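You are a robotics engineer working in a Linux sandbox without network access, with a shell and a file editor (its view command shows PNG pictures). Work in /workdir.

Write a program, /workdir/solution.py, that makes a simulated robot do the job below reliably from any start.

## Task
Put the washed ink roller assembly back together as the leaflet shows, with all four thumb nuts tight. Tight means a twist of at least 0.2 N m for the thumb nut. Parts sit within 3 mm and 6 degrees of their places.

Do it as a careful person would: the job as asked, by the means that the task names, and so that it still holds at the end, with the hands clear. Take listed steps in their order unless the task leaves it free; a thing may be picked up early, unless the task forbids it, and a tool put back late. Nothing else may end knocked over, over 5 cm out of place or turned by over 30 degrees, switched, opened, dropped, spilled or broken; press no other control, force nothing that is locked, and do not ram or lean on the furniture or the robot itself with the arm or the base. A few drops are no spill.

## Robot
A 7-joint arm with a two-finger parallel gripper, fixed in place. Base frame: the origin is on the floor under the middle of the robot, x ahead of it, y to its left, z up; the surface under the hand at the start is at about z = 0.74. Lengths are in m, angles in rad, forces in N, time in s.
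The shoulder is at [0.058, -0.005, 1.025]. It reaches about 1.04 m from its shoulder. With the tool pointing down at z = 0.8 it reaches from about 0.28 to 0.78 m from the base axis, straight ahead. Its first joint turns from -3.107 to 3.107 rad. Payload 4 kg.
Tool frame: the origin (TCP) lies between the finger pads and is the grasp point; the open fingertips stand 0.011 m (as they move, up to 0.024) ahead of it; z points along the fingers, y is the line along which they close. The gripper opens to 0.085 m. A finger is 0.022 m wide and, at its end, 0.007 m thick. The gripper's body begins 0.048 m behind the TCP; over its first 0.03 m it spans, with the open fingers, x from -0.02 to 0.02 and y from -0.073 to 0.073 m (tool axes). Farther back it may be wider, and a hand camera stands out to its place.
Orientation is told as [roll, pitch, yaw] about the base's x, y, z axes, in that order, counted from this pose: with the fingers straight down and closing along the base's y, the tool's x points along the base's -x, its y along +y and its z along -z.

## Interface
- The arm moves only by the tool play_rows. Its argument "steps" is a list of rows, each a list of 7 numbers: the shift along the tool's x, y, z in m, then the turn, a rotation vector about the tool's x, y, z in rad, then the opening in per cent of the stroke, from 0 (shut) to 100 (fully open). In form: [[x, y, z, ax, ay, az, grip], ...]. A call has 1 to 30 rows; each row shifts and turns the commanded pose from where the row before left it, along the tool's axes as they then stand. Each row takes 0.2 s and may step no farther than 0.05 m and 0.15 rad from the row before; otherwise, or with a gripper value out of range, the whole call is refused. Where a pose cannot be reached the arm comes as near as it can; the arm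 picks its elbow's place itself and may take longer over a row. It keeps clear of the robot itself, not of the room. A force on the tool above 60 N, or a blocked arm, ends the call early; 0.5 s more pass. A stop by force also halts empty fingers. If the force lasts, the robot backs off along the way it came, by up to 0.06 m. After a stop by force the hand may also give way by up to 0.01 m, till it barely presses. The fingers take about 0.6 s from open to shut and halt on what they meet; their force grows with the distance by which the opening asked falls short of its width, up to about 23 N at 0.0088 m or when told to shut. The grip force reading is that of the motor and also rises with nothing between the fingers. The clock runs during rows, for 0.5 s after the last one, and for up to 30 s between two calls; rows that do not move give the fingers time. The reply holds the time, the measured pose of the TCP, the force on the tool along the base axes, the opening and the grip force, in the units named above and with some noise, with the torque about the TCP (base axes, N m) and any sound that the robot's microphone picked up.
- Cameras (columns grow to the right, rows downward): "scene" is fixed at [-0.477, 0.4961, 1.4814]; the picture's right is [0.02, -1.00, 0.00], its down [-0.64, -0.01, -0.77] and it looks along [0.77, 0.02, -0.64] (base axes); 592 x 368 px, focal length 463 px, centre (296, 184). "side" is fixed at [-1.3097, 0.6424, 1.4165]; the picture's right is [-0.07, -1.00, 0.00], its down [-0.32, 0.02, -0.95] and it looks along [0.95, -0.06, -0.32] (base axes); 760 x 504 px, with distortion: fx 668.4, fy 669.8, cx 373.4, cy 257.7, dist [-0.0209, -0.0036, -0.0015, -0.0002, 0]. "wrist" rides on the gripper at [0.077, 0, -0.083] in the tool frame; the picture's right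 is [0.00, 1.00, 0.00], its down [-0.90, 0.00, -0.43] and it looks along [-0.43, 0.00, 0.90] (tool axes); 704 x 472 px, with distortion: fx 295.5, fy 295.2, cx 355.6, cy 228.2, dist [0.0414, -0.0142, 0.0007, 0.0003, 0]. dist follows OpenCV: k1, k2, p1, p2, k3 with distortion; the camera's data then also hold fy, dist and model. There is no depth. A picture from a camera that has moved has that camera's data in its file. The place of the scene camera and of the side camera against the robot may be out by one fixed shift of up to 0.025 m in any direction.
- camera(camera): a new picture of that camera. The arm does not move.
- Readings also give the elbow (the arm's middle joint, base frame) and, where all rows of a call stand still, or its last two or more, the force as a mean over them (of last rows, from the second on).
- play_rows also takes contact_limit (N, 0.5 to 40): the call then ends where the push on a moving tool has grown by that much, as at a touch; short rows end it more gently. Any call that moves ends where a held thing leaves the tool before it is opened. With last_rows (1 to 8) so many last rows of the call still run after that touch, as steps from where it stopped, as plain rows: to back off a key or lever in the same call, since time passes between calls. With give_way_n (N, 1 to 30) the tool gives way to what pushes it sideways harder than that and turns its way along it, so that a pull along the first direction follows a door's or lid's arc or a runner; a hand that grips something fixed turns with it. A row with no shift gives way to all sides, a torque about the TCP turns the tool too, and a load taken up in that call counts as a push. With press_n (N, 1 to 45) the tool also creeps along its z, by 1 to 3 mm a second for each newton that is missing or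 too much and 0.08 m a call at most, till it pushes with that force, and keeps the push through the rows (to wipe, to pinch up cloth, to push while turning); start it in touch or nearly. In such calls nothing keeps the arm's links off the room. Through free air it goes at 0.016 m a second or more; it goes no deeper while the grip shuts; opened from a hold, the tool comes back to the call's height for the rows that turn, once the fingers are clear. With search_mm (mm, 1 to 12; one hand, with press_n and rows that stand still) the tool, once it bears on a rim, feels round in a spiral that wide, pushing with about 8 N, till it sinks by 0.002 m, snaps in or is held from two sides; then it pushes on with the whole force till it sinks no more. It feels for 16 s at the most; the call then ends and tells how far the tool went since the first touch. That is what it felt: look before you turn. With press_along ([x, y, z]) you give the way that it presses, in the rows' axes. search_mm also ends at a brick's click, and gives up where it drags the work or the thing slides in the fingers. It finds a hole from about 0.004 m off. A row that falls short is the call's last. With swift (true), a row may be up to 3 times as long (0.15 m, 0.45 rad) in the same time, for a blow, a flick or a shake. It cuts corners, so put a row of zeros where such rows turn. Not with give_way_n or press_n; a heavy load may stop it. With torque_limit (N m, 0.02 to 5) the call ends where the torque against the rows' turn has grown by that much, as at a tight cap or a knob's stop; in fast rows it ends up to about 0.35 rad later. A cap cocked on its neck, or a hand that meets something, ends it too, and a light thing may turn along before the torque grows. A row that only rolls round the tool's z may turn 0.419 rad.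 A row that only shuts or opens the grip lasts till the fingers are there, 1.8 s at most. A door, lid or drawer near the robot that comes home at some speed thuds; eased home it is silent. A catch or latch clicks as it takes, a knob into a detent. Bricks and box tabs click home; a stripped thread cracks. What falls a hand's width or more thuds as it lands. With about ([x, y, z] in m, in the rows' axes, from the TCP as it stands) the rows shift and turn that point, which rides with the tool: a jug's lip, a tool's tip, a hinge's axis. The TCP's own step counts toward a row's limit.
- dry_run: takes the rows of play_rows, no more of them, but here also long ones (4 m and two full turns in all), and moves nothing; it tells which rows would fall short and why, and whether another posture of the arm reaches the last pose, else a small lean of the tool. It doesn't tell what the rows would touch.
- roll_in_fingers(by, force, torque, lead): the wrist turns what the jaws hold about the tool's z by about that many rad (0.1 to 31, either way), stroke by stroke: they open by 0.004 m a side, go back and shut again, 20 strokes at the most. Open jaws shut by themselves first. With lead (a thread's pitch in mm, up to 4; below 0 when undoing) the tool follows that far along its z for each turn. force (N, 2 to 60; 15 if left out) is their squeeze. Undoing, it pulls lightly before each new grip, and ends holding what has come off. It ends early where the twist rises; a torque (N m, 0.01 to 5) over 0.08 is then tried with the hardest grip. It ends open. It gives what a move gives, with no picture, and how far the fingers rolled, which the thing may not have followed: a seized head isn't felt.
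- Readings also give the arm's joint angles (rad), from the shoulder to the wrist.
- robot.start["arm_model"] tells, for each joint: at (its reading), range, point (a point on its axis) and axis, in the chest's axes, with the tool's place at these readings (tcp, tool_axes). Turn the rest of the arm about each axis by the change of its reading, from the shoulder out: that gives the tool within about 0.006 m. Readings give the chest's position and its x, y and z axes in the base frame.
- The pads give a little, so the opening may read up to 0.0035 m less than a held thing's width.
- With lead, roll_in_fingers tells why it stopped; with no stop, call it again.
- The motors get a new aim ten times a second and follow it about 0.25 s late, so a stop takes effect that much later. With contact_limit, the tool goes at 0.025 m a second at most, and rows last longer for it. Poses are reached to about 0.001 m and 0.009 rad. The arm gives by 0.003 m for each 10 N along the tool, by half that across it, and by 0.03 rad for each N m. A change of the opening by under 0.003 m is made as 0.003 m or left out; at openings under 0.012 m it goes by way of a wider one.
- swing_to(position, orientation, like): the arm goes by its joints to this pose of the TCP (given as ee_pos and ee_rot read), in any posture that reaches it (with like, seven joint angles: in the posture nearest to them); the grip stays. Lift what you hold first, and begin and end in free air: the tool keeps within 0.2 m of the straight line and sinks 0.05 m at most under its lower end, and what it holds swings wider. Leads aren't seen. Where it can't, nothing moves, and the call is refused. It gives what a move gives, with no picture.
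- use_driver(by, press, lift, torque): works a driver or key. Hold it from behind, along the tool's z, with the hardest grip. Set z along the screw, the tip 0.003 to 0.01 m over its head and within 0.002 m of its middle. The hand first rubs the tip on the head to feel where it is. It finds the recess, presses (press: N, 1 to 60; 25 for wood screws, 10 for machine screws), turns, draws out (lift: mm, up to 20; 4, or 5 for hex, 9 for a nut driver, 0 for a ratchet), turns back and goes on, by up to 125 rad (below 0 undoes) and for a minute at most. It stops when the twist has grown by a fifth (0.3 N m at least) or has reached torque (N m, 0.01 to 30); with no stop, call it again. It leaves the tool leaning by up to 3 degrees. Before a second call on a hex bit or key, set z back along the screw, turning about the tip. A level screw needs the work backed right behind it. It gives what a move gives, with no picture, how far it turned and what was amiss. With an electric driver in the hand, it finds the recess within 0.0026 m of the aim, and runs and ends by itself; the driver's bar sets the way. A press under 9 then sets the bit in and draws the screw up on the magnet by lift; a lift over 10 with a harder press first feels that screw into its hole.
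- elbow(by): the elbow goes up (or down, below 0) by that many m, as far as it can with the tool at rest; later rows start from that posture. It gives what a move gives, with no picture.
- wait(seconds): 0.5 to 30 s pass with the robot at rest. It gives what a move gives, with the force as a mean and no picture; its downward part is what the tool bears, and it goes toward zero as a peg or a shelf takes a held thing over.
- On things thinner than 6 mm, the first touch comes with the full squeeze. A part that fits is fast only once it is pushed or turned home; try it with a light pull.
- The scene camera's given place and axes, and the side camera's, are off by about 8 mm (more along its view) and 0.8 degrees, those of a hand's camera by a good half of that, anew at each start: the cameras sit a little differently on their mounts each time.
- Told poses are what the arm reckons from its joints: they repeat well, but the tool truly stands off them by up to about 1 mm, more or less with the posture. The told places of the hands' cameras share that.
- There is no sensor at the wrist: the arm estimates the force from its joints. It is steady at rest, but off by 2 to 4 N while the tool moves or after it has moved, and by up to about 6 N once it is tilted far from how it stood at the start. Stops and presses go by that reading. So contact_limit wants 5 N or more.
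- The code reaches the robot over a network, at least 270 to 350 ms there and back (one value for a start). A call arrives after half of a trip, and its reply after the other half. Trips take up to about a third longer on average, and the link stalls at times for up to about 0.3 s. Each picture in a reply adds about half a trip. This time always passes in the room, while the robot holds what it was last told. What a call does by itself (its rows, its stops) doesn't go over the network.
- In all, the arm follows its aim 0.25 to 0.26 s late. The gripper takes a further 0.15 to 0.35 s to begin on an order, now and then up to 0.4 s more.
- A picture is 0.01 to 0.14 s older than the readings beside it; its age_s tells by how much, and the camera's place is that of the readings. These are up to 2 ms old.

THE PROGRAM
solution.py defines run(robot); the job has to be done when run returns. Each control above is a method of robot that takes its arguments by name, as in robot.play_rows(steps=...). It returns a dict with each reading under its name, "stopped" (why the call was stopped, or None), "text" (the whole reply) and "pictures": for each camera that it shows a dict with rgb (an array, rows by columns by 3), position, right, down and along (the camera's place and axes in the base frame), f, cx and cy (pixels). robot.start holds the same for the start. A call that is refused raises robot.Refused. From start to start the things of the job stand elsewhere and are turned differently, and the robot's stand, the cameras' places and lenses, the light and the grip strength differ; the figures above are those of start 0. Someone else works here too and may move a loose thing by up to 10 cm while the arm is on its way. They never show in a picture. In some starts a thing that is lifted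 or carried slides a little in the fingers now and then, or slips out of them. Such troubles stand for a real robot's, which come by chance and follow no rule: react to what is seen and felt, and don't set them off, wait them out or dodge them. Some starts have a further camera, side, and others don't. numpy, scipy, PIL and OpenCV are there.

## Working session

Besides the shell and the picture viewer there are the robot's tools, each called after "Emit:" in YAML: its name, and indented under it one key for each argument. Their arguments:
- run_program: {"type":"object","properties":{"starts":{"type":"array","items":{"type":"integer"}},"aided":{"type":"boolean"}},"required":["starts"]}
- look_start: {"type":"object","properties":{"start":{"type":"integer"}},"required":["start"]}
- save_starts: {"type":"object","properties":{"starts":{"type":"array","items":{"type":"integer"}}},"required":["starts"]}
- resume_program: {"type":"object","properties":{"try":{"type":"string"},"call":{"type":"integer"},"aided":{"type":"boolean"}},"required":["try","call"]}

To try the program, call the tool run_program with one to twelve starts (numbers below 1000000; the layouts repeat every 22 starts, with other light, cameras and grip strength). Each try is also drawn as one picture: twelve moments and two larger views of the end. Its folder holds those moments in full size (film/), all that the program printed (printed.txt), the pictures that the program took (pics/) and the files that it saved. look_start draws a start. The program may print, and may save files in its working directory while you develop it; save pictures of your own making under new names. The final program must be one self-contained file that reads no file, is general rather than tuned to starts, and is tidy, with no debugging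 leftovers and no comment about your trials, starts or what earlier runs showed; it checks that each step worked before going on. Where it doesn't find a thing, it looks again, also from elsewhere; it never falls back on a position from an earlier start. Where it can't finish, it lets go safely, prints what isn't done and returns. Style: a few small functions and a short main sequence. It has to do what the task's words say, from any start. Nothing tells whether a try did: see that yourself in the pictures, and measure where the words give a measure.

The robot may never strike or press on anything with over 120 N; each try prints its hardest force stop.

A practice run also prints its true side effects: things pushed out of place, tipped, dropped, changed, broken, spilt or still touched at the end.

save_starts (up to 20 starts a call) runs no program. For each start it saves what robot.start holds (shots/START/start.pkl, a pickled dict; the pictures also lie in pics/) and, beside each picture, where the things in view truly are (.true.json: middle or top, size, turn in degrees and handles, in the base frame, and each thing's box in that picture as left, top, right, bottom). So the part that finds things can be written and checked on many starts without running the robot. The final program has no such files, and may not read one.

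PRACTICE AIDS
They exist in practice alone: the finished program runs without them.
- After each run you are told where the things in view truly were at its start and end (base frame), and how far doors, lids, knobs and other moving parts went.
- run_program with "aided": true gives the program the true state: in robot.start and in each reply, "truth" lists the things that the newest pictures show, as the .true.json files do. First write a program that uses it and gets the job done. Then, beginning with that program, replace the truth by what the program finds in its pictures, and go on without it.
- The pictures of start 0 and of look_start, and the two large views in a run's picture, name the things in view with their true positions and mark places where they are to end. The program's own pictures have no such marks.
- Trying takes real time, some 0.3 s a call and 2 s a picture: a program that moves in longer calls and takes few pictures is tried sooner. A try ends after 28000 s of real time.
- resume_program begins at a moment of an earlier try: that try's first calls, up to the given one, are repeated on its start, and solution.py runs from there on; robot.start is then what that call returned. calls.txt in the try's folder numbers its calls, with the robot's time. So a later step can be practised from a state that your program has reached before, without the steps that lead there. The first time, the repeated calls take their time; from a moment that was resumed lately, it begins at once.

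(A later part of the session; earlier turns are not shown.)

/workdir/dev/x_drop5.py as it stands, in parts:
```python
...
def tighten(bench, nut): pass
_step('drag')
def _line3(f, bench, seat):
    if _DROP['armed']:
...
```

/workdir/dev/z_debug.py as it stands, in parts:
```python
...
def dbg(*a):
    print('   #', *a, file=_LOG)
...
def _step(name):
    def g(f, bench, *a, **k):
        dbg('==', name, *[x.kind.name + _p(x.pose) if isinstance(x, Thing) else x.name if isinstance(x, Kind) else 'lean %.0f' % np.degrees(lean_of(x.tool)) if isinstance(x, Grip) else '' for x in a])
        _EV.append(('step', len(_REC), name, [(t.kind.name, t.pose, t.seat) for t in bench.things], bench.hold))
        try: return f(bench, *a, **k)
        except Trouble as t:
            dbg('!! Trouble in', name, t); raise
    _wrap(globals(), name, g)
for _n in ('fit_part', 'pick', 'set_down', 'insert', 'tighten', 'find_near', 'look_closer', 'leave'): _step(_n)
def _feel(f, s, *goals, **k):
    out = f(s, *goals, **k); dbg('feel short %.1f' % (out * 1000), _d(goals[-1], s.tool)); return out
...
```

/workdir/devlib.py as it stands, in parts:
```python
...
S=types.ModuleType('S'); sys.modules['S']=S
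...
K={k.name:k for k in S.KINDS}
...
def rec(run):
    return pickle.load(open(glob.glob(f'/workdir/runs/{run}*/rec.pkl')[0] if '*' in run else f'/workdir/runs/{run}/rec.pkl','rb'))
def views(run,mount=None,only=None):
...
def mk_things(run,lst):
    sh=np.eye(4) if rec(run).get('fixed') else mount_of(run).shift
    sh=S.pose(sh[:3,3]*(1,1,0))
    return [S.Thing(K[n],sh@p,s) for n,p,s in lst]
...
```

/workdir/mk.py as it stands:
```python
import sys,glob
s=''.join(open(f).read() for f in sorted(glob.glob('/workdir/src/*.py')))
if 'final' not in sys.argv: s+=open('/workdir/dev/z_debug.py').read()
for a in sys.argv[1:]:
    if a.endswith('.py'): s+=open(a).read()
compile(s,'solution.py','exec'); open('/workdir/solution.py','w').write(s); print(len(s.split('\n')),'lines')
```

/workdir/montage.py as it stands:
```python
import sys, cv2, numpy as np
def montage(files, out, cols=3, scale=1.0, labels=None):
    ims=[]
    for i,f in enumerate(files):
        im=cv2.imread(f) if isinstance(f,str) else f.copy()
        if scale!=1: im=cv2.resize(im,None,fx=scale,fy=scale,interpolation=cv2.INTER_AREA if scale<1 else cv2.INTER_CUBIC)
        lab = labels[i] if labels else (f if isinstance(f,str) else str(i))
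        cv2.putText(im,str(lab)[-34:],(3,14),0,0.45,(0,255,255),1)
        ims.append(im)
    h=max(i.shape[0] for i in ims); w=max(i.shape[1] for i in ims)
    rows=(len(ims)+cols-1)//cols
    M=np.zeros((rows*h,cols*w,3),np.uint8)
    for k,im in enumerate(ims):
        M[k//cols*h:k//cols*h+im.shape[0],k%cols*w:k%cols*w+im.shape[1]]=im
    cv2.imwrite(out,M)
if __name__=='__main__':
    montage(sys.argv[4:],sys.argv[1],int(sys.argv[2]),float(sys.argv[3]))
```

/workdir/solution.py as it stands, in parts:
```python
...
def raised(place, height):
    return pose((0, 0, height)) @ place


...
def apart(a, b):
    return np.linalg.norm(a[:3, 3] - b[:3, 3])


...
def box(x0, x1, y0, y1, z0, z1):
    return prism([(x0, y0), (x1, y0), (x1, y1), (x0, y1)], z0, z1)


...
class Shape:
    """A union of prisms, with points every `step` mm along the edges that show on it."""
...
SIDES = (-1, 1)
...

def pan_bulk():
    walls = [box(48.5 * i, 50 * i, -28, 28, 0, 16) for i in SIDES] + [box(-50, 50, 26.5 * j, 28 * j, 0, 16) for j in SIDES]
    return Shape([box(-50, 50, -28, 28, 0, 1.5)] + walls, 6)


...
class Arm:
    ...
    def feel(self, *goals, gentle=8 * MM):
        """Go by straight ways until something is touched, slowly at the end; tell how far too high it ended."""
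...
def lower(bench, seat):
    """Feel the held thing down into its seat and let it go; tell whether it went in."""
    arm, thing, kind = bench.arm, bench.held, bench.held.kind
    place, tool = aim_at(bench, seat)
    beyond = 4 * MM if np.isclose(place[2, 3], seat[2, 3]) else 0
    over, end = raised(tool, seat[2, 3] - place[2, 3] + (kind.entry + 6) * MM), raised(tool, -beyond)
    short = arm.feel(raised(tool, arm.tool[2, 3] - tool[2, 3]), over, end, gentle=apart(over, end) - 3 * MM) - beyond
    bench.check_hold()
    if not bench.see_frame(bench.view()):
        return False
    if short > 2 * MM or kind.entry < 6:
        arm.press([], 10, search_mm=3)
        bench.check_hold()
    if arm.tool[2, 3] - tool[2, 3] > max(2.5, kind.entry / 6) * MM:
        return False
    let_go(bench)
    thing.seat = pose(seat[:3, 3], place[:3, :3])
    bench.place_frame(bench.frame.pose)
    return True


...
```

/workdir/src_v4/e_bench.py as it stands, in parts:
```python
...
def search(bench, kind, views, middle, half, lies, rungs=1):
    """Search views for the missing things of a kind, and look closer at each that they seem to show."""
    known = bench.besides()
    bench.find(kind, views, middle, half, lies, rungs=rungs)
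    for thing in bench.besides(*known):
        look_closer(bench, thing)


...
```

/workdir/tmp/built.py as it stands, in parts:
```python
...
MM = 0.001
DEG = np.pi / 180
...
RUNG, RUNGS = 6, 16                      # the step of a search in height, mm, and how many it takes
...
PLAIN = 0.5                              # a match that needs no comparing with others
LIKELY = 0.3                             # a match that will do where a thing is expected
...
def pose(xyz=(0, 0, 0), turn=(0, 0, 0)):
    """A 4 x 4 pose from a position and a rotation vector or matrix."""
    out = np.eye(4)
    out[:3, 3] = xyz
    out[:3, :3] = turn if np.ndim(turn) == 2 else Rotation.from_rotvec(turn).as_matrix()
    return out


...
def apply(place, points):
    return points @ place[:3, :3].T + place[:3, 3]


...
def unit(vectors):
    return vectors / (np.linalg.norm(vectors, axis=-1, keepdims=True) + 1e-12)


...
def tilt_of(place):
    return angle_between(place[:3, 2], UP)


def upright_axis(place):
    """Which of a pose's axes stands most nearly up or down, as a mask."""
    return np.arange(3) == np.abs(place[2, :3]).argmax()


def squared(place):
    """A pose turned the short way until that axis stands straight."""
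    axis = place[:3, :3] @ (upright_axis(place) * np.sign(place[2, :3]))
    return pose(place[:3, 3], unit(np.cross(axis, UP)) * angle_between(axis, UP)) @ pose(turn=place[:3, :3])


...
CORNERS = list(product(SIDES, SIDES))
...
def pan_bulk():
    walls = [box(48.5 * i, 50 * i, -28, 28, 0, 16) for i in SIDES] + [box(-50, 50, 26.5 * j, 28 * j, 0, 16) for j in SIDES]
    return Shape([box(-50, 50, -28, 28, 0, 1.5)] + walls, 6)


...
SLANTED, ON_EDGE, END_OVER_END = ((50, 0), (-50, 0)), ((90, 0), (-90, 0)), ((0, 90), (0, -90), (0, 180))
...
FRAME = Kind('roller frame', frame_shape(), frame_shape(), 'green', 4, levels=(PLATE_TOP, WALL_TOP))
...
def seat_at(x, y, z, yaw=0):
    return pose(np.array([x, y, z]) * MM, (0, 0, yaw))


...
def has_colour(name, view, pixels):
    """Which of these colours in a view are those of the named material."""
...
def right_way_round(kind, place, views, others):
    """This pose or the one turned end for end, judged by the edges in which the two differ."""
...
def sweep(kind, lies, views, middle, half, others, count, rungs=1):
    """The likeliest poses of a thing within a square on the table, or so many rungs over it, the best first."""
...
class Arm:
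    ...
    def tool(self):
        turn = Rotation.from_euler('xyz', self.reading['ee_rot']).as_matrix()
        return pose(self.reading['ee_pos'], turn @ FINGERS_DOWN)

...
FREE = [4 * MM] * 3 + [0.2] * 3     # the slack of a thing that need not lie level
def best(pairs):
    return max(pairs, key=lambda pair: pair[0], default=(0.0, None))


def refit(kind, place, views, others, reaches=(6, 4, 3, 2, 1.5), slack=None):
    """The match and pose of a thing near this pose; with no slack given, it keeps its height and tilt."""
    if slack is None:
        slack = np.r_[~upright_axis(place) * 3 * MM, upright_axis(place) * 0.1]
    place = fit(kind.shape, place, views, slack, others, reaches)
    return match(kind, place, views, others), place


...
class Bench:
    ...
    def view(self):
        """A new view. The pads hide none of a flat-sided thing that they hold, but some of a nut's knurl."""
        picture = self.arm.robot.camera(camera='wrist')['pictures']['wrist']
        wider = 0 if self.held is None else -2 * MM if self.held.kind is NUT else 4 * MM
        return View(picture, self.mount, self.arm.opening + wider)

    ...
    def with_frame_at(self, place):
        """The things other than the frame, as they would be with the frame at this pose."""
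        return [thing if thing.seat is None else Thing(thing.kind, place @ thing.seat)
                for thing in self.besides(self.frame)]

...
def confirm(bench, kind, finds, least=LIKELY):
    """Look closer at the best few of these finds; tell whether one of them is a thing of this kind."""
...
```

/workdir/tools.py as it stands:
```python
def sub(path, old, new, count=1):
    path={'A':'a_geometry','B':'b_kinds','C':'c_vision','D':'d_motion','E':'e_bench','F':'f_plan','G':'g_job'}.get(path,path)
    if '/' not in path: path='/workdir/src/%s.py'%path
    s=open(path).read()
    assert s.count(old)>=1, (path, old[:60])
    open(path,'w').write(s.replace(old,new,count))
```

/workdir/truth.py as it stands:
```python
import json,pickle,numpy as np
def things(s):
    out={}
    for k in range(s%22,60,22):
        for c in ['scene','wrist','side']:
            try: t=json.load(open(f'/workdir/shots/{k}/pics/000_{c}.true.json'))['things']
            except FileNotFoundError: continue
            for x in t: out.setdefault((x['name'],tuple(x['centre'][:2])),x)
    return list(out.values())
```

View /workdir/tmp/a.png

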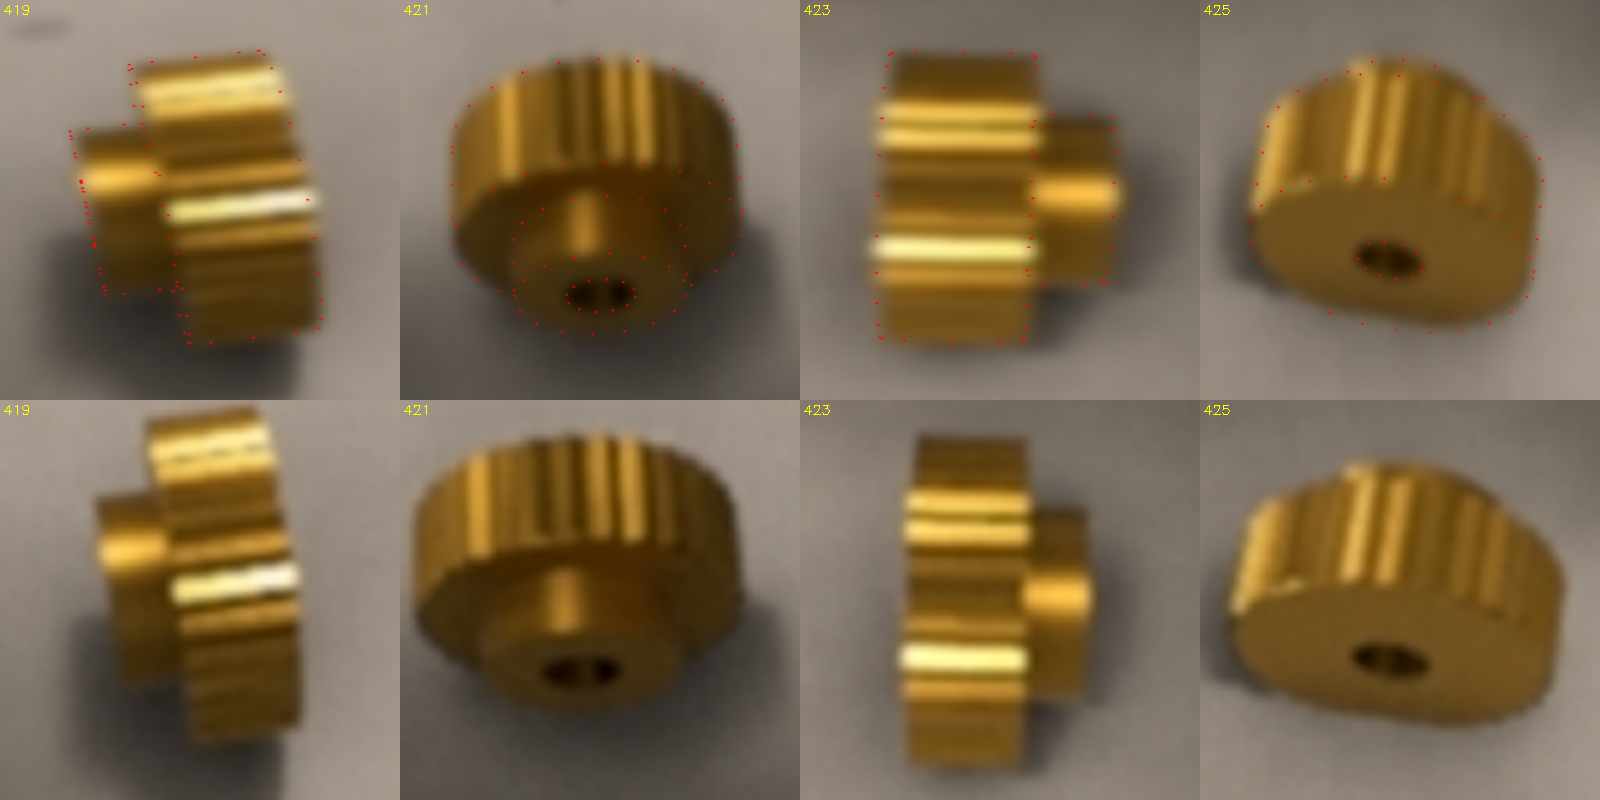

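```bash
cd /workdir; cat > t38.py <<'EOF'
from devlib import *
import re
from multiprocessing import Pool
def cases(run):
    out=[]; n=0; start=None
    for l in open(f'runs/{run}/trace.txt'):
        if l[0].isdigit(): n=int(l.split()[0])
        if '== look_closer' in l: start=n; kind=l.split('look_closer')[1].strip()
        m=re.search(r'# closer:? (gone|[a-z ]+) \(([-\d.]+) ([-\d.]+) ([-\d.]+) y([-\d.]+)\)',l)
        if m and start is not None: out.append((run,start,n,kind,m.group(1),np.array([float(m.group(i)) for i in (2,3,4)]))); start=None
    return out
def work(c):
    run,a,b,kind,res,xyz=c; kind=K[kind]; R=rec(run)
    V=views(run,only=set(range(a+1,b+1))); vs=list(V.values())
    if len(vs)<2: return None
    e=[e for e in R['events'] if e[0]=='step' and e[2]=='look_closer' and e[1]==a][-1]
    others=mk_things(run,e[3])
    # the middle looked at: nearest point to the camera axes
    A=sum(np.eye(3)-np.outer(d,d) for d in [S.unit(v.tool[:3,:3]@S.CAMERA_AXIS) for v in vs]); B=sum((np.eye(3)-np.outer(d,d))@p for d,p in [(S.unit(v.tool[:3,:3]@S.CAMERA_AXIS),S.apply(v.tool,S.CAMERA_PLACE)) for v in vs])
    mid=np.linalg.solve(A,B); spot=np.r_[mid[:2],R['level']]
    tr=[t for t in (vs[-1].truth or []) if t['name']==kind.name]
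    t=min(tr,key=lambda t:np.linalg.norm(np.array(t['centre'])-mid)) if tr else None
    t0=time.process_time()
    old=S.best(S.refit(kind,g,vs,others,slack=S.FREE) for g in S.sweep(kind,kind.leanings,vs,spot,0.02,others,30,S.RUNGS)); t1=time.process_time()
    new=S.best(S.refit(kind,S.pose(spot,(0,0,y*S.DEG))@lie,vs,others,(10,6,4,3,2,1.5),S.FREE) for lie in kind.lies for y in range(0,360,30)); t2=time.process_time()
    def d(r):
        m=S.apply(r[1],kind.bulk.middle); return '%.2f t%3.0f e%4.1f'%(r[0],np.degrees(S.tilt_of(r[1])),np.linalg.norm(m-t['centre'])*1000 if t else -1)
    return '%s/%d %s %s | old %s | new %s | true t%s  cpu %.0f %.0f %s'%(run[2:],a,kind.name[:8],'GONE' if res=='gone' else '',d(old),d(new),t and t['tilt'],t1-t0,t2-t1,'<<' if new[0]>old[0]+.03 else '')
if __name__=='__main__':
    cs=[c for r in sys.argv[1:] for c in cases(r) if 'roller' not in c[3]]
    with Pool(2) as p:
        for s in p.imap(work,cs):
            if s and ('<<' in s or 'GONE' in s): print(s,flush=True)
    print(len(cs),'cases')
EOF
timeout 570 python t38.py 023_start56 023_start63 023_start52 023_start60 021_start46 021_start54 021_start58
```

```text
3_start56/194 nylon be  | old 0.52 t 90 e 1.9 | new 0.56 t 90 e 1.9 | true t90  cpu 5 6 <<
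3_start56/416 thumb nu GONE | old 0.32 t 26 e 3.4 | new 0.56 t 89 e 1.1 | true t90  cpu 2 4 <<
3_start56/437 thumb nu GONE | old 0.32 t 29 e 3.0 | new 0.41 t 90 e 5.3 | true t90  cpu 2 4 <<
3_start56/458 thumb nu GONE | old 0.31 t 26 e 2.9 | new 0.38 t 91 e 5.4 | true t90  cpu 2 4 <<
3_start56/480 thumb nu GONE | old 0.31 t  1 e 6.0 | new 0.23 t166 e 6.2 | true t90  cpu 2 4 
3_start63/325 thumb nu  | old 0.33 t 23 e 5.1 | new 0.41 t 90 e 4.8 | true t90  cpu 2 3 <<
3_start52/328 thumb nu GONE | old 0.28 t  4 e 7.0 | new 0.35 t 84 e 2.5 | true t90  cpu 2 3 <<
3_start60/121 bronze b GONE | old 0.00 t148 e80.8 | new 0.00 t  3 e71.9 | true t90  cpu 5 7 
3_start60/130 bronze b GONE | old 0.00 t151 e81.3 | new 0.00 t  2 e71.4 | true t90  cpu 5 6 
3_start60/139 bronze b GONE | old 0.00 t148 e80.3 | new 0.00 t  1 e71.0 | true t90  cpu 5 7 
3_start60/148 bronze b GONE | old 0.00 t149 e81.2 | new 0.00 t  1 e71.2 | true t90  cpu 5 7 
3_start60/236 nylon be  | old 0.58 t 90 e 1.4 | new 0.63 t 90 e 1.3 | true t90  cpu 5 7 <<
46 cases
```

```bash
cd /workdir; python - <<'EOF'
from tools import sub
sub('E', '''def look_closer(bench, kind, place):
    """Find from close views all round how a thing lies; tell whether it is there after all."""
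    middle, others = apply(place, kind.bulk.middle), bench.things
''', '''def how_it_lies(kind, place, views, others, level):
    """The match and pose of a thing that may lie any way near this pose; it is tried all ways if it matches poorly."""
    spot = np.r_[apply(place, kind.bulk.middle)[:2], level]
    guesses = [place, *sweep(kind, kind.leanings, views, spot, 0.02, others, 30, RUNGS)]
    found = [refit(kind, guess, views, others, slack=FREE) for guess in guesses]
    for x, y in ((0, 0), *CORNERS):
        if 0 < best(found)[0] < PLAIN:
            found += [refit(kind, pose(spot) @ seat_at(4 * x, 4 * y, 0, yaw * DEG) @ lie, views, others, WIDE, FREE)
                      for lie, yaw in product(kind.lies, range(0, 360, 30))]
    score, place = best(found)
    place = right_way_round(kind, place, views, others)
    square = refit(kind, squared(place), views, others, slack=np.r_[FREE[:3], 0.1 * upright_axis(place)])
    return score, square[1] if square[0] > score - 0.04 else place


def look_closer(bench, kind, place):
    """Find from close views all round how a thing lies; tell whether it is there after all."""
    middle, others = apply(place, kind.bulk.middle), bench.things
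''')
sub('E', '''    guesses = [place, *sweep(kind, kind.leanings, views, np.r_[middle[:2], bench.level], 0.02, others, 30, RUNGS)]
    score, place = best(refit(kind, guess, views, others, slack=FREE) for guess in guesses)
    place = right_way_round(kind, place, views, others)
    level = refit(kind, squared(place), views, others, slack=np.r_[FREE[:3], 0.1 * upright_axis(place)])
    place = level[1] if level[0] > score - 0.04 else place
''', '''    score, place = how_it_lies(kind, place, views, others, bench.level)
''')
sub('E', '''FREE = [4 * MM] * 3 + [0.2] * 3     # the slack of a thing that need not lie level
''', '''FREE = [4 * MM] * 3 + [0.2] * 3     # the slack of a thing that need not lie level
NARROW, WIDE = (4, 3, 2, 1.5), (10, 6, 4, 3, 2, 1.5)        # how many pixels a fit looks to each side, round by round
''')
sub('E', "for reaches in ((4, 3, 2, 1.5), (10, 6, 4, 3, 2, 1.5)))", "for reaches in (NARROW, WIDE))")
sub('E', "reaches = (10, 6, 4, 3, 2) if kind.cell > 3 else (4, 3, 2, 1.5)", "reaches = WIDE[:-1] if kind.cell > 3 else NARROW")
sub('E', '''        score, place = best(refit(FRAME, guess, views, self.with_frame_at(guess), (10, 6, 4, 3, 2, 1.5))
                            for guess in guesses)
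''', '''        score, place = best(refit(FRAME, guess, views, self.with_frame_at(guess), WIDE) for guess in guesses)
''')
sub('A', '''TIGHT = 0.2 ''', '''FAINT = 0.2                              # a match that is worth a closer look
TIGHT = 0.2 ''')
sub('E', "def confirm(bench, kind, finds, least=LIKELY):", "def confirm(bench, kind, finds, least=FAINT):")
sub('E', "0.2, least=0.2)", "0.2, FAINT)")
EOF
cat > t39.py <<'EOF'
from t38 import *
def work(c):
    run,a,b,kind,res,xyz=c; kind=K[kind]; R=rec(run)
    V=views(run,only=set(range(a+1,b+1))); vs=list(V.values())
    if len(vs)<2: return None
    e=[e for e in R['events'] if e[0]=='step' and e[2]=='look_closer' and e[1]==a][-1]
    others=mk_things(run,e[3])
    ds=[(S.unit(v.tool[:3,:3]@S.CAMERA_AXIS),S.apply(v.tool,S.CAMERA_PLACE)) for v in vs]
    mid=np.linalg.solve(sum(np.eye(3)-np.outer(d,d) for d,p in ds),sum((np.eye(3)-np.outer(d,d))@p for d,p in ds))
    tr=[t for t in (vs[-1].truth or []) if t['name']==kind.name]
    t=min(tr,key=lambda t:np.linalg.norm(np.array(t['centre'])-mid)) if tr else None
    t0=time.process_time()
    s,p=S.how_it_lies(kind,S.pose(mid-kind.bulk.middle),vs,others,R['level']); m=S.apply(p,kind.bulk.middle)
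    return '%s/%d %s %s | %.2f t%3.0f e%4.1f | true t%s  cpu %.0f'%(run[2:],a,kind.name[:8],'GONE' if res=='gone' else '',s,np.degrees(S.tilt_of(p)),np.linalg.norm(m-t['centre'])*1000 if t else -1,t and t['tilt'],time.process_time()-t0)
if __name__=='__main__':
    cs=[c for r in sys.argv[2:] for c in cases(r) if sys.argv[1] in c[3]]
    with Pool(2) as p:
        for s in p.imap(work,cs):
            if s: print(s,flush=True)
EOF
timeout 570 python t39.py nut $(ls runs | grep -E "^0(19|21|23)_")
```

```text
multiprocessing.pool.RemoteTraceback: 
"""
Traceback (most recent call last):
  File "/workdir/t39.py", line 3, in work
    run,a,b,kind,res,xyz=c; kind=K[kind]; R=rec(run)
                                 ~^^^^^^
KeyError: 'thumb nut(0.5927 0.2976 0.7541 y127.3)'
"""

The above exception was the direct cause of the following exception:

Traceback (most recent call last):
  File "/workdir/t39.py", line 18, in <module>
    for s in p.imap(work,cs):
             ~~~~~~^^^^^^^^^
KeyError: 'thumb nut(0.5927 0.2976 0.7541 y127.3)'
```

```bash
cd /workdir; sed -i "s/kind=l.split('look_closer')\[1\].strip()/kind=l.split('look_closer')[1].split('(')[0].strip()/" t38.py; timeout 570 python t39.py nut $(ls runs | grep -E "^0(19|21|23)_")
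```

```text
9_start49/298 thumb nu  | 0.52 t 31 e 4.7 | true t180  cpu 13
9_start49/328 thumb nu  | 0.52 t 90 e 1.4 | true t90  cpu 2
9_start49/357 thumb nu  | 0.49 t 30 e 2.4 | true t0  cpu 19
9_start52/469 thumb nu  | 0.67 t179 e105.2 | true t0  cpu 2
9_start52/494 thumb nu  | 0.61 t  2 e109.7 | true t0  cpu 2
9_start52/519 thumb nu  | 0.63 t  3 e108.7 | true t0  cpu 2
9_start52/544 thumb nu  | 0.67 t  1 e109.4 | true t0  cpu 2
9_start52/569 thumb nu  | 0.62 t  3 e109.1 | true t0  cpu 2
9_start52/594 thumb nu  | 0.61 t  0 e109.5 | true t0  cpu 2
9_start52/619 thumb nu  | 0.59 t  1 e109.7 | true t0  cpu 2
9_start52/647 thumb nu  | 0.74 t  3 e 1.0 | true t0  cpu 2
9_start52/675 thumb nu  | 0.72 t  0 e 1.5 | true t0  cpu 2
9_start52/703 thumb nu  | 0.74 t  0 e 1.5 | true t0  cpu 2
9_start52/731 thumb nu  | 0.63 t  3 e 0.7 | true t0  cpu 2
9_start52/759 thumb nu  | 0.75 t  0 e 1.6 | true t0  cpu 2
9_start59/639 thumb nu  | 0.78 t  0 e 0.7 | true t0  cpu 2
1_start46/235 thumb nu  | 0.68 t  0 e 0.5 | true t0  cpu 2
1_start54/275 thumb nu  | 0.59 t164 e 0.7 | true t164  cpu 2
1_start54/304 thumb nu  | 0.57 t 90 e 0.8 | true t90  cpu 2
1_start54/333 thumb nu  | 0.74 t  0 e 0.7 | true t0  cpu 2
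1_start58/280 thumb nu  | 0.77 t  0 e 1.3 | true t0  cpu 2
1_start60/437 thumb nu  | 0.75 t  0 e 1.1 | true t0  cpu 2
1_start60/457 thumb nu  | 0.73 t  0 e 1.1 | true t0  cpu 2
1_start60/477 thumb nu  | 0.73 t  0 e 1.1 | true t0  cpu 2
1_start61/264 thumb nu  | 0.58 t151 e251.2 | true t0  cpu 2
1_start61/293 thumb nu  | 0.68 t180 e210.5 | true t0  cpu 2
1_start61/324 thumb nu  | 0.59 t 90 e217.5 | true t0  cpu 2
1_start61/353 thumb nu  | 0.76 t  0 e225.5 | true t0  cpu 2
1_start62/320 thumb nu  | 0.60 t  0 e 1.3 | true t0  cpu 2
1_start63/256 thumb nu  | 0.71 t  0 e118.3 | true t0  cpu 2
1_start65/353 thumb nu  | 0.72 t  0 e 0.9 | true t0  cpu 2
3_start52/328 thumb nu GONE | 0.58 t 90 e 1.2 | true t90  cpu 17
3_start52/379 thumb nu  | 0.56 t 90 e 1.1 | true t90  cpu 2
3_start52/407 thumb nu  | 0.72 t  0 e 0.9 | true t0  cpu 2
3_start56/348 thumb nu  | 0.71 t  0 e 1.4 | true t0  cpu 2
3_start56/416 thumb nu GONE | 0.56 t 90 e 1.1 | true t90  cpu 6
3_start56/437 thumb nu GONE | 0.58 t 90 e 1.1 | true t90  cpu 15
3_start56/458 thumb nu GONE | 0.56 t 90 e 1.0 | true t90  cpu 15
3_start56/480 thumb nu GONE | 0.60 t 90 e 0.9 | true t90  cpu 22
3_start60/380 thumb nu  | 0.73 t  0 e 1.6 | true t0  cpu 2
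3_start63/268 thumb nu  | 0.58 t180 e 0.9 | true t180  cpu 2
3_start63/296 thumb nu  | 0.68 t180 e-1.0 | true tNone  cpu 2
3_start63/325 thumb nu  | 0.62 t 90 e 0.4 | true t90  cpu 13
3_start63/354 thumb nu  | 0.74 t  0 e 0.7 | true t0  cpu 2
3_start63/428 thumb nu  | 0.75 t  0 e 0.8 | true t0  cpu 2
```

```bash
cd /workdir; sed -i 's/    tr=\[t for t in (vs/    others=[o for o in others if o.kind is not kind or np.linalg.norm(o.pose[:3,3]-mid)>.025]\n&/' t39.py; python t39.py nut 019_start49; awk '/^[0-9]/{n=$1} /Trouble in|# closer|# finds|== pick|== set_down|FORCED|== fit_part/{print n": "$0}' runs/023_start60/trace.txt | cut -c1-170 | awk '/FORCED DROP bronze/{p=1} p' | head -24;  awk '/^[0-9]/{n=$1} /Trouble in|# closer|# finds|== pick|== set_down|FORCED|== fit_part/{print n": "$0}' runs/023_start52/trace.txt | cut -c1-170 | awk '/FORCED DROP rubber/{p=1} p' | head -14
```

```text
9_start49/298 thumb nu  | 0.62 t180 e 0.8 | true t180  cpu 2
9_start49/328 thumb nu  | 0.59 t 90 e 1.4 | true t90  cpu 2
9_start49/357 thumb nu  | 0.78 t  0 e 1.0 | true t0  cpu 2
85:    # FORCED DROP bronze bearing
85:    # !! Trouble in insert the bronze bearing slipped out of the fingers
93:    # finds bronze bearing 6 [(0.39, [0.569, 0.264, 0.753], 90), (0.39, [0.563, 0.264, 0.749], 90)] cpu 4
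93:    # finds bronze bearing 1 [(0.37, [0.346, 0.452, 0.799], 0), (0.21, [0.37, 0.454, 0.774], 3)] cpu 2
93:    # finds bronze bearing 6 [(0.49, [0.386, 0.434, 0.777], 113), (0.37, [0.346, 0.452, 0.798], 179)] cpu 8
93:    # finds bronze bearing 64 [(0.53, [0.386, 0.434, 0.777], 115), (0.49, [0.386, 0.434, 0.777], 113)] cpu 55
102:    # closer bronze bearing (0.3743 0.4451 0.7846 y44.8) tilt 115 TRUE base[ 1.2 -0.5  0.1] tool[ 0.9 -1.  -0.1] tilt 115 cpu 8
102:    # == pick bronze bearing(0.3743 0.4451 0.7846 y44.8) lean 15
107:    # == set_down 
121:    # finds bronze bearing 6 [(0.66, [0.098, 0.461, 0.753], 90), (0.65, [0.098, 0.461, 0.753], 90)] cpu 4
130:    # closer: gone (0.0822 0.4701 0.7528 y60.0) TRUE base[ 68.2 -17.1   0.2] tool[ 62.8 -31.5  -0.2] tilt 90
139:    # closer: gone (0.1134 0.4521 0.7528 y60.0) TRUE base[ 68.2 -17.1   0.2] tool[ 62.9 -31.3  -0.4] tilt 90
139:    # finds bronze bearing 1 [(0.22, [0.09, 0.467, 0.775], 1), (0.0, [0.089, 0.445, 0.781], 2)] cpu 2
139:    # finds bronze bearing 6 [(0.67, [0.098, 0.461, 0.753], 90), (0.65, [0.098, 0.461, 0.753], 89)] cpu 7
139:    # finds bronze bearing 64 [(0.67, [0.098, 0.461, 0.753], 90), (0.65, [0.098, 0.461, 0.753], 89)] cpu 62
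148:    # closer: gone (0.0822 0.4701 0.7529 y60.0) TRUE base[ 68.2 -17.1   0.2] tool[ 62.9 -31.5  -0.2] tilt 90
157:    # closer: gone (0.1133 0.4521 0.7526 y59.9) TRUE base[ 68.2 -17.1   0.2] tool[ 62.9 -31.5   0.2] tilt 90
169:    # finds bronze bearing 7 [(0.52, [0.164, 0.445, 0.753], 90), (0.5, [0.164, 0.445, 0.753], 90)] cpu 58
178:    # closer bronze bearing (0.1493 0.4536 0.7524 y58.5) tilt 90 TRUE base[ 1.4 -0.2  0.6] tool[ 1.1 -0.9 -0.6] tilt 90 cpu 8
178:    # == pick bronze bearing(0.1493 0.4536 0.7524 y58.5) lean 32
183:    # == set_down 
198:    # finds bronze bearing 6 [(0.67, [0.134, 0.454, 0.758], 0), (0.59, [0.134, 0.454, 0.758], 180)] cpu 4
207:    # closer bronze bearing (0.1342 0.4541 0.7393 y59.1) tilt 0 TRUE base[ 0.8 -0.1  0.7] tool[ 0.6 -0.5 -0.7] tilt 0 cpu 9
207:    # == pick bronze bearing(0.1342 0.4541 0.7393 y59.1) lean 0
214:    # FORCED DROP rubber roller
214:    # !! Trouble in insert the rubber roller slipped out of the fingers
222:    # finds rack 1 [(0.65, [0.521, 0.11, 0.755], 0), (0.28, [0.502, 0.076, 0.755], 0)] cpu 2
222:    # finds rubber roller 1 [(0.19, [0.47, 0.242, 0.769], 0), (0.19, [0.451, 0.223, 0.769], 0)] cpu 1
222:    # finds copper roller 1 [(0.67, [0.557, 0.177, 0.769], 0), (0.67, [0.557, 0.177, 0.769], 0)] cpu 1
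222:    # finds rubber roller 1 [(0.58, [0.452, 0.222, 0.758], 0), (0.0, [0.427, 0.25, 0.758], 0)] cpu 1
231:    # closer rubber roller (0.4517 0.2224 0.7577 y44.0) tilt 0 TRUE base[ 1.3 -0.4  0.3] tool[ 0.3 -1.4 -0.3] tilt 174 cpu 4
231:    # == pick rubber roller(0.4517 0.2224 0.7577 y44.0) lean 0
236:    # == set_down 
250:    # finds rack 1 [(0.58, [0.521, 0.111, 0.755], 0), (0.31, [0.495, 0.063, 0.755], 0)] cpu 3
250:    # finds rubber roller 1 [(0.67, [0.485, 0.044, 0.769], 0), (0.66, [0.485, 0.044, 0.769], 0)] cpu 1
250:    # finds copper roller 1 [(0.69, [0.557, 0.177, 0.769], 0), (0.69, [0.557, 0.177, 0.769], 0)] cpu 1
250:    # finds rubber roller 1 [(0.0, [0.463, 0.055, 0.758], 0), (0.0, [0.485, 0.044, 0.758], 0)] cpu 1
250:    # == pick rubber roller(0.4848 0.0441 0.7689 y-28.3) lean 0
```

```bash
cd /workdir; python - <<'EOF'
from tools import sub
sub('G', '''    beyond = 4 * MM if np.isclose(place[2, 3], seat[2, 3]) else 0
    over, end = raised(tool, seat[2, 3] - place[2, 3] + (kind.entry + 6) * MM), raised(tool, -beyond)
    short = arm.feel(raised(tool, arm.tool[2, 3] - tool[2, 3]), over, end, gentle=apart(over, end) - 3 * MM) - beyond
''', '''    past = 4 * MM if np.isclose(place[2, 3], seat[2, 3]) else 0
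    over, end = raised(tool, seat[2, 3] - place[2, 3] + (kind.entry + 6) * MM), raised(tool, -past)
    short = arm.feel(raised(tool, arm.tool[2, 3] - tool[2, 3]), over, end, gentle=apart(over, end) - 3 * MM) - past
''')
sub('B', '''    walls = [box(48.5 * i, 50 * i, -28, 28, 0, 16) for i in SIDES] + [box(-50, 50, 26.5 * j, 28 * j, 0, 16) for j in SIDES]
    return Shape([box(-50, 50, -28, 28, 0, 1.5)] + walls, 6)
''' , '''    ends = [box(48.5 * i, 50 * i, -28, 28, 0, 16) for i in SIDES]
    return Shape([box(-50, 50, -28, 28, 0, 1.5), *ends, *(box(-50, 50, 26.5 * j, 28 * j, 0, 16) for j in SIDES)], 6)
''') if 'def pan_bulk' in open('src/b_kinds.py').read() else sub('A', '''    walls = [box(48.5 * i, 50 * i, -28, 28, 0, 16) for i in SIDES] + [box(-50, 50, 26.5 * j, 28 * j, 0, 16) for j in SIDES]
    return Shape([box(-50, 50, -28, 28, 0, 1.5)] + walls, 6)
''' , '''    ends = [box(48.5 * i, 50 * i, -28, 28, 0, 16) for i in SIDES]
    return Shape([box(-50, 50, -28, 28, 0, 1.5), *ends, *(box(-50, 50, 26.5 * j, 28 * j, 0, 16) for j in SIDES)], 6)
''')
EOF
python mk.py final; awk 'length>120{print FILENAME": "FNR": "length": "$0}' solution.py
python - <<'EOF'
import ast,re,collections
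s=open('/workdir/solution.py').read(); t=ast.parse(s)
names=collections.Counter(re.findall(r'[A-Za-z_]\w*',s))
print([n for n,c in names.items() if c==1 and any(isinstance(x,(ast.FunctionDef,ast.ClassDef)) and x.name==n or isinstance(x,ast.Name) and x.id==n and isinstance(x.ctx,ast.Store) or isinstance(x,ast.arg) and x.arg==n or isinstance(x,ast.alias) and x.name==n for x in ast.walk(t))])
EOF
```

```text
1597 lines
solution.py: 251: 122:     """A sheet that leans back by 30 degrees on its stand, with its printed rules and, counting thrice, its dark panel."""
solution.py: 363: 121:            pan_bulk(), 'grey', 2.5, turns=(*SLANTED, *ON_EDGE, *END_OVER_END), rolls=range(0, 360, 20), depth=9, entry=5)
solution.py: 587: 123:     near = cv2.dilate(cv2.erode(has_colour(colour, view, view.image).astype(np.float32), np.ones((3, 3))), np.ones((9, 9)))
['numpy']
```

```bash
cd /workdir; python - <<'EOF'
from tools import sub
sub('A','''"""A sheet that leans back by 30 degrees on its stand, with its printed rules and, counting thrice, its dark panel."""''','''"""A sheet that leans back by 30 degrees, with its printed rules and, counting thrice, its dark panel."""''')
sub('B','''           pan_bulk(), 'grey', 2.5, turns=(*SLANTED, *ON_EDGE, *END_OVER_END), rolls=range(0, 360, 20), depth=9, entry=5)''','''           pan_bulk(), 'grey', 2.5, turns=(*SLANTED, *ON_EDGE, *END_OVER_END), rolls=range(0, 360, 20),
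           depth=9, entry=5)''')
sub('C','''    near = cv2.dilate(cv2.erode(has_colour(colour, view, view.image).astype(np.float32), np.ones((3, 3))), np.ones((9, 9)))
''','''    coloured = has_colour(colour, view, view.image).astype(np.float32)
    near = cv2.dilate(cv2.erode(coloured, np.ones((3, 3))), np.ones((9, 9)))
''')
EOF
grep -q "_step('drag')" dev/z_debug.py || python - <<'EOF'
s=open('/workdir/dev/z_debug.py').read()
s=s.replace("def _feel(f, s","def _drag(f, bench, things):\n    out = f(bench, things)\n    if out: dbg('== dragged', things[0].kind.name)\n    return out\n_wrap(globals(), 'drag', _drag)\ndef _feel(f, s",1)
open('/workdir/dev/z_debug.py','w').write(s)
for f in ('x_drop4','x_drop5'):
    p='/workdir/dev/%s.py'%f; s=open(p).read().replace("_step('drag')\n",""); open(p,'w').write(s)
EOF
python mk.py; cp -r src src_v7
```

```text
1737 lines
```

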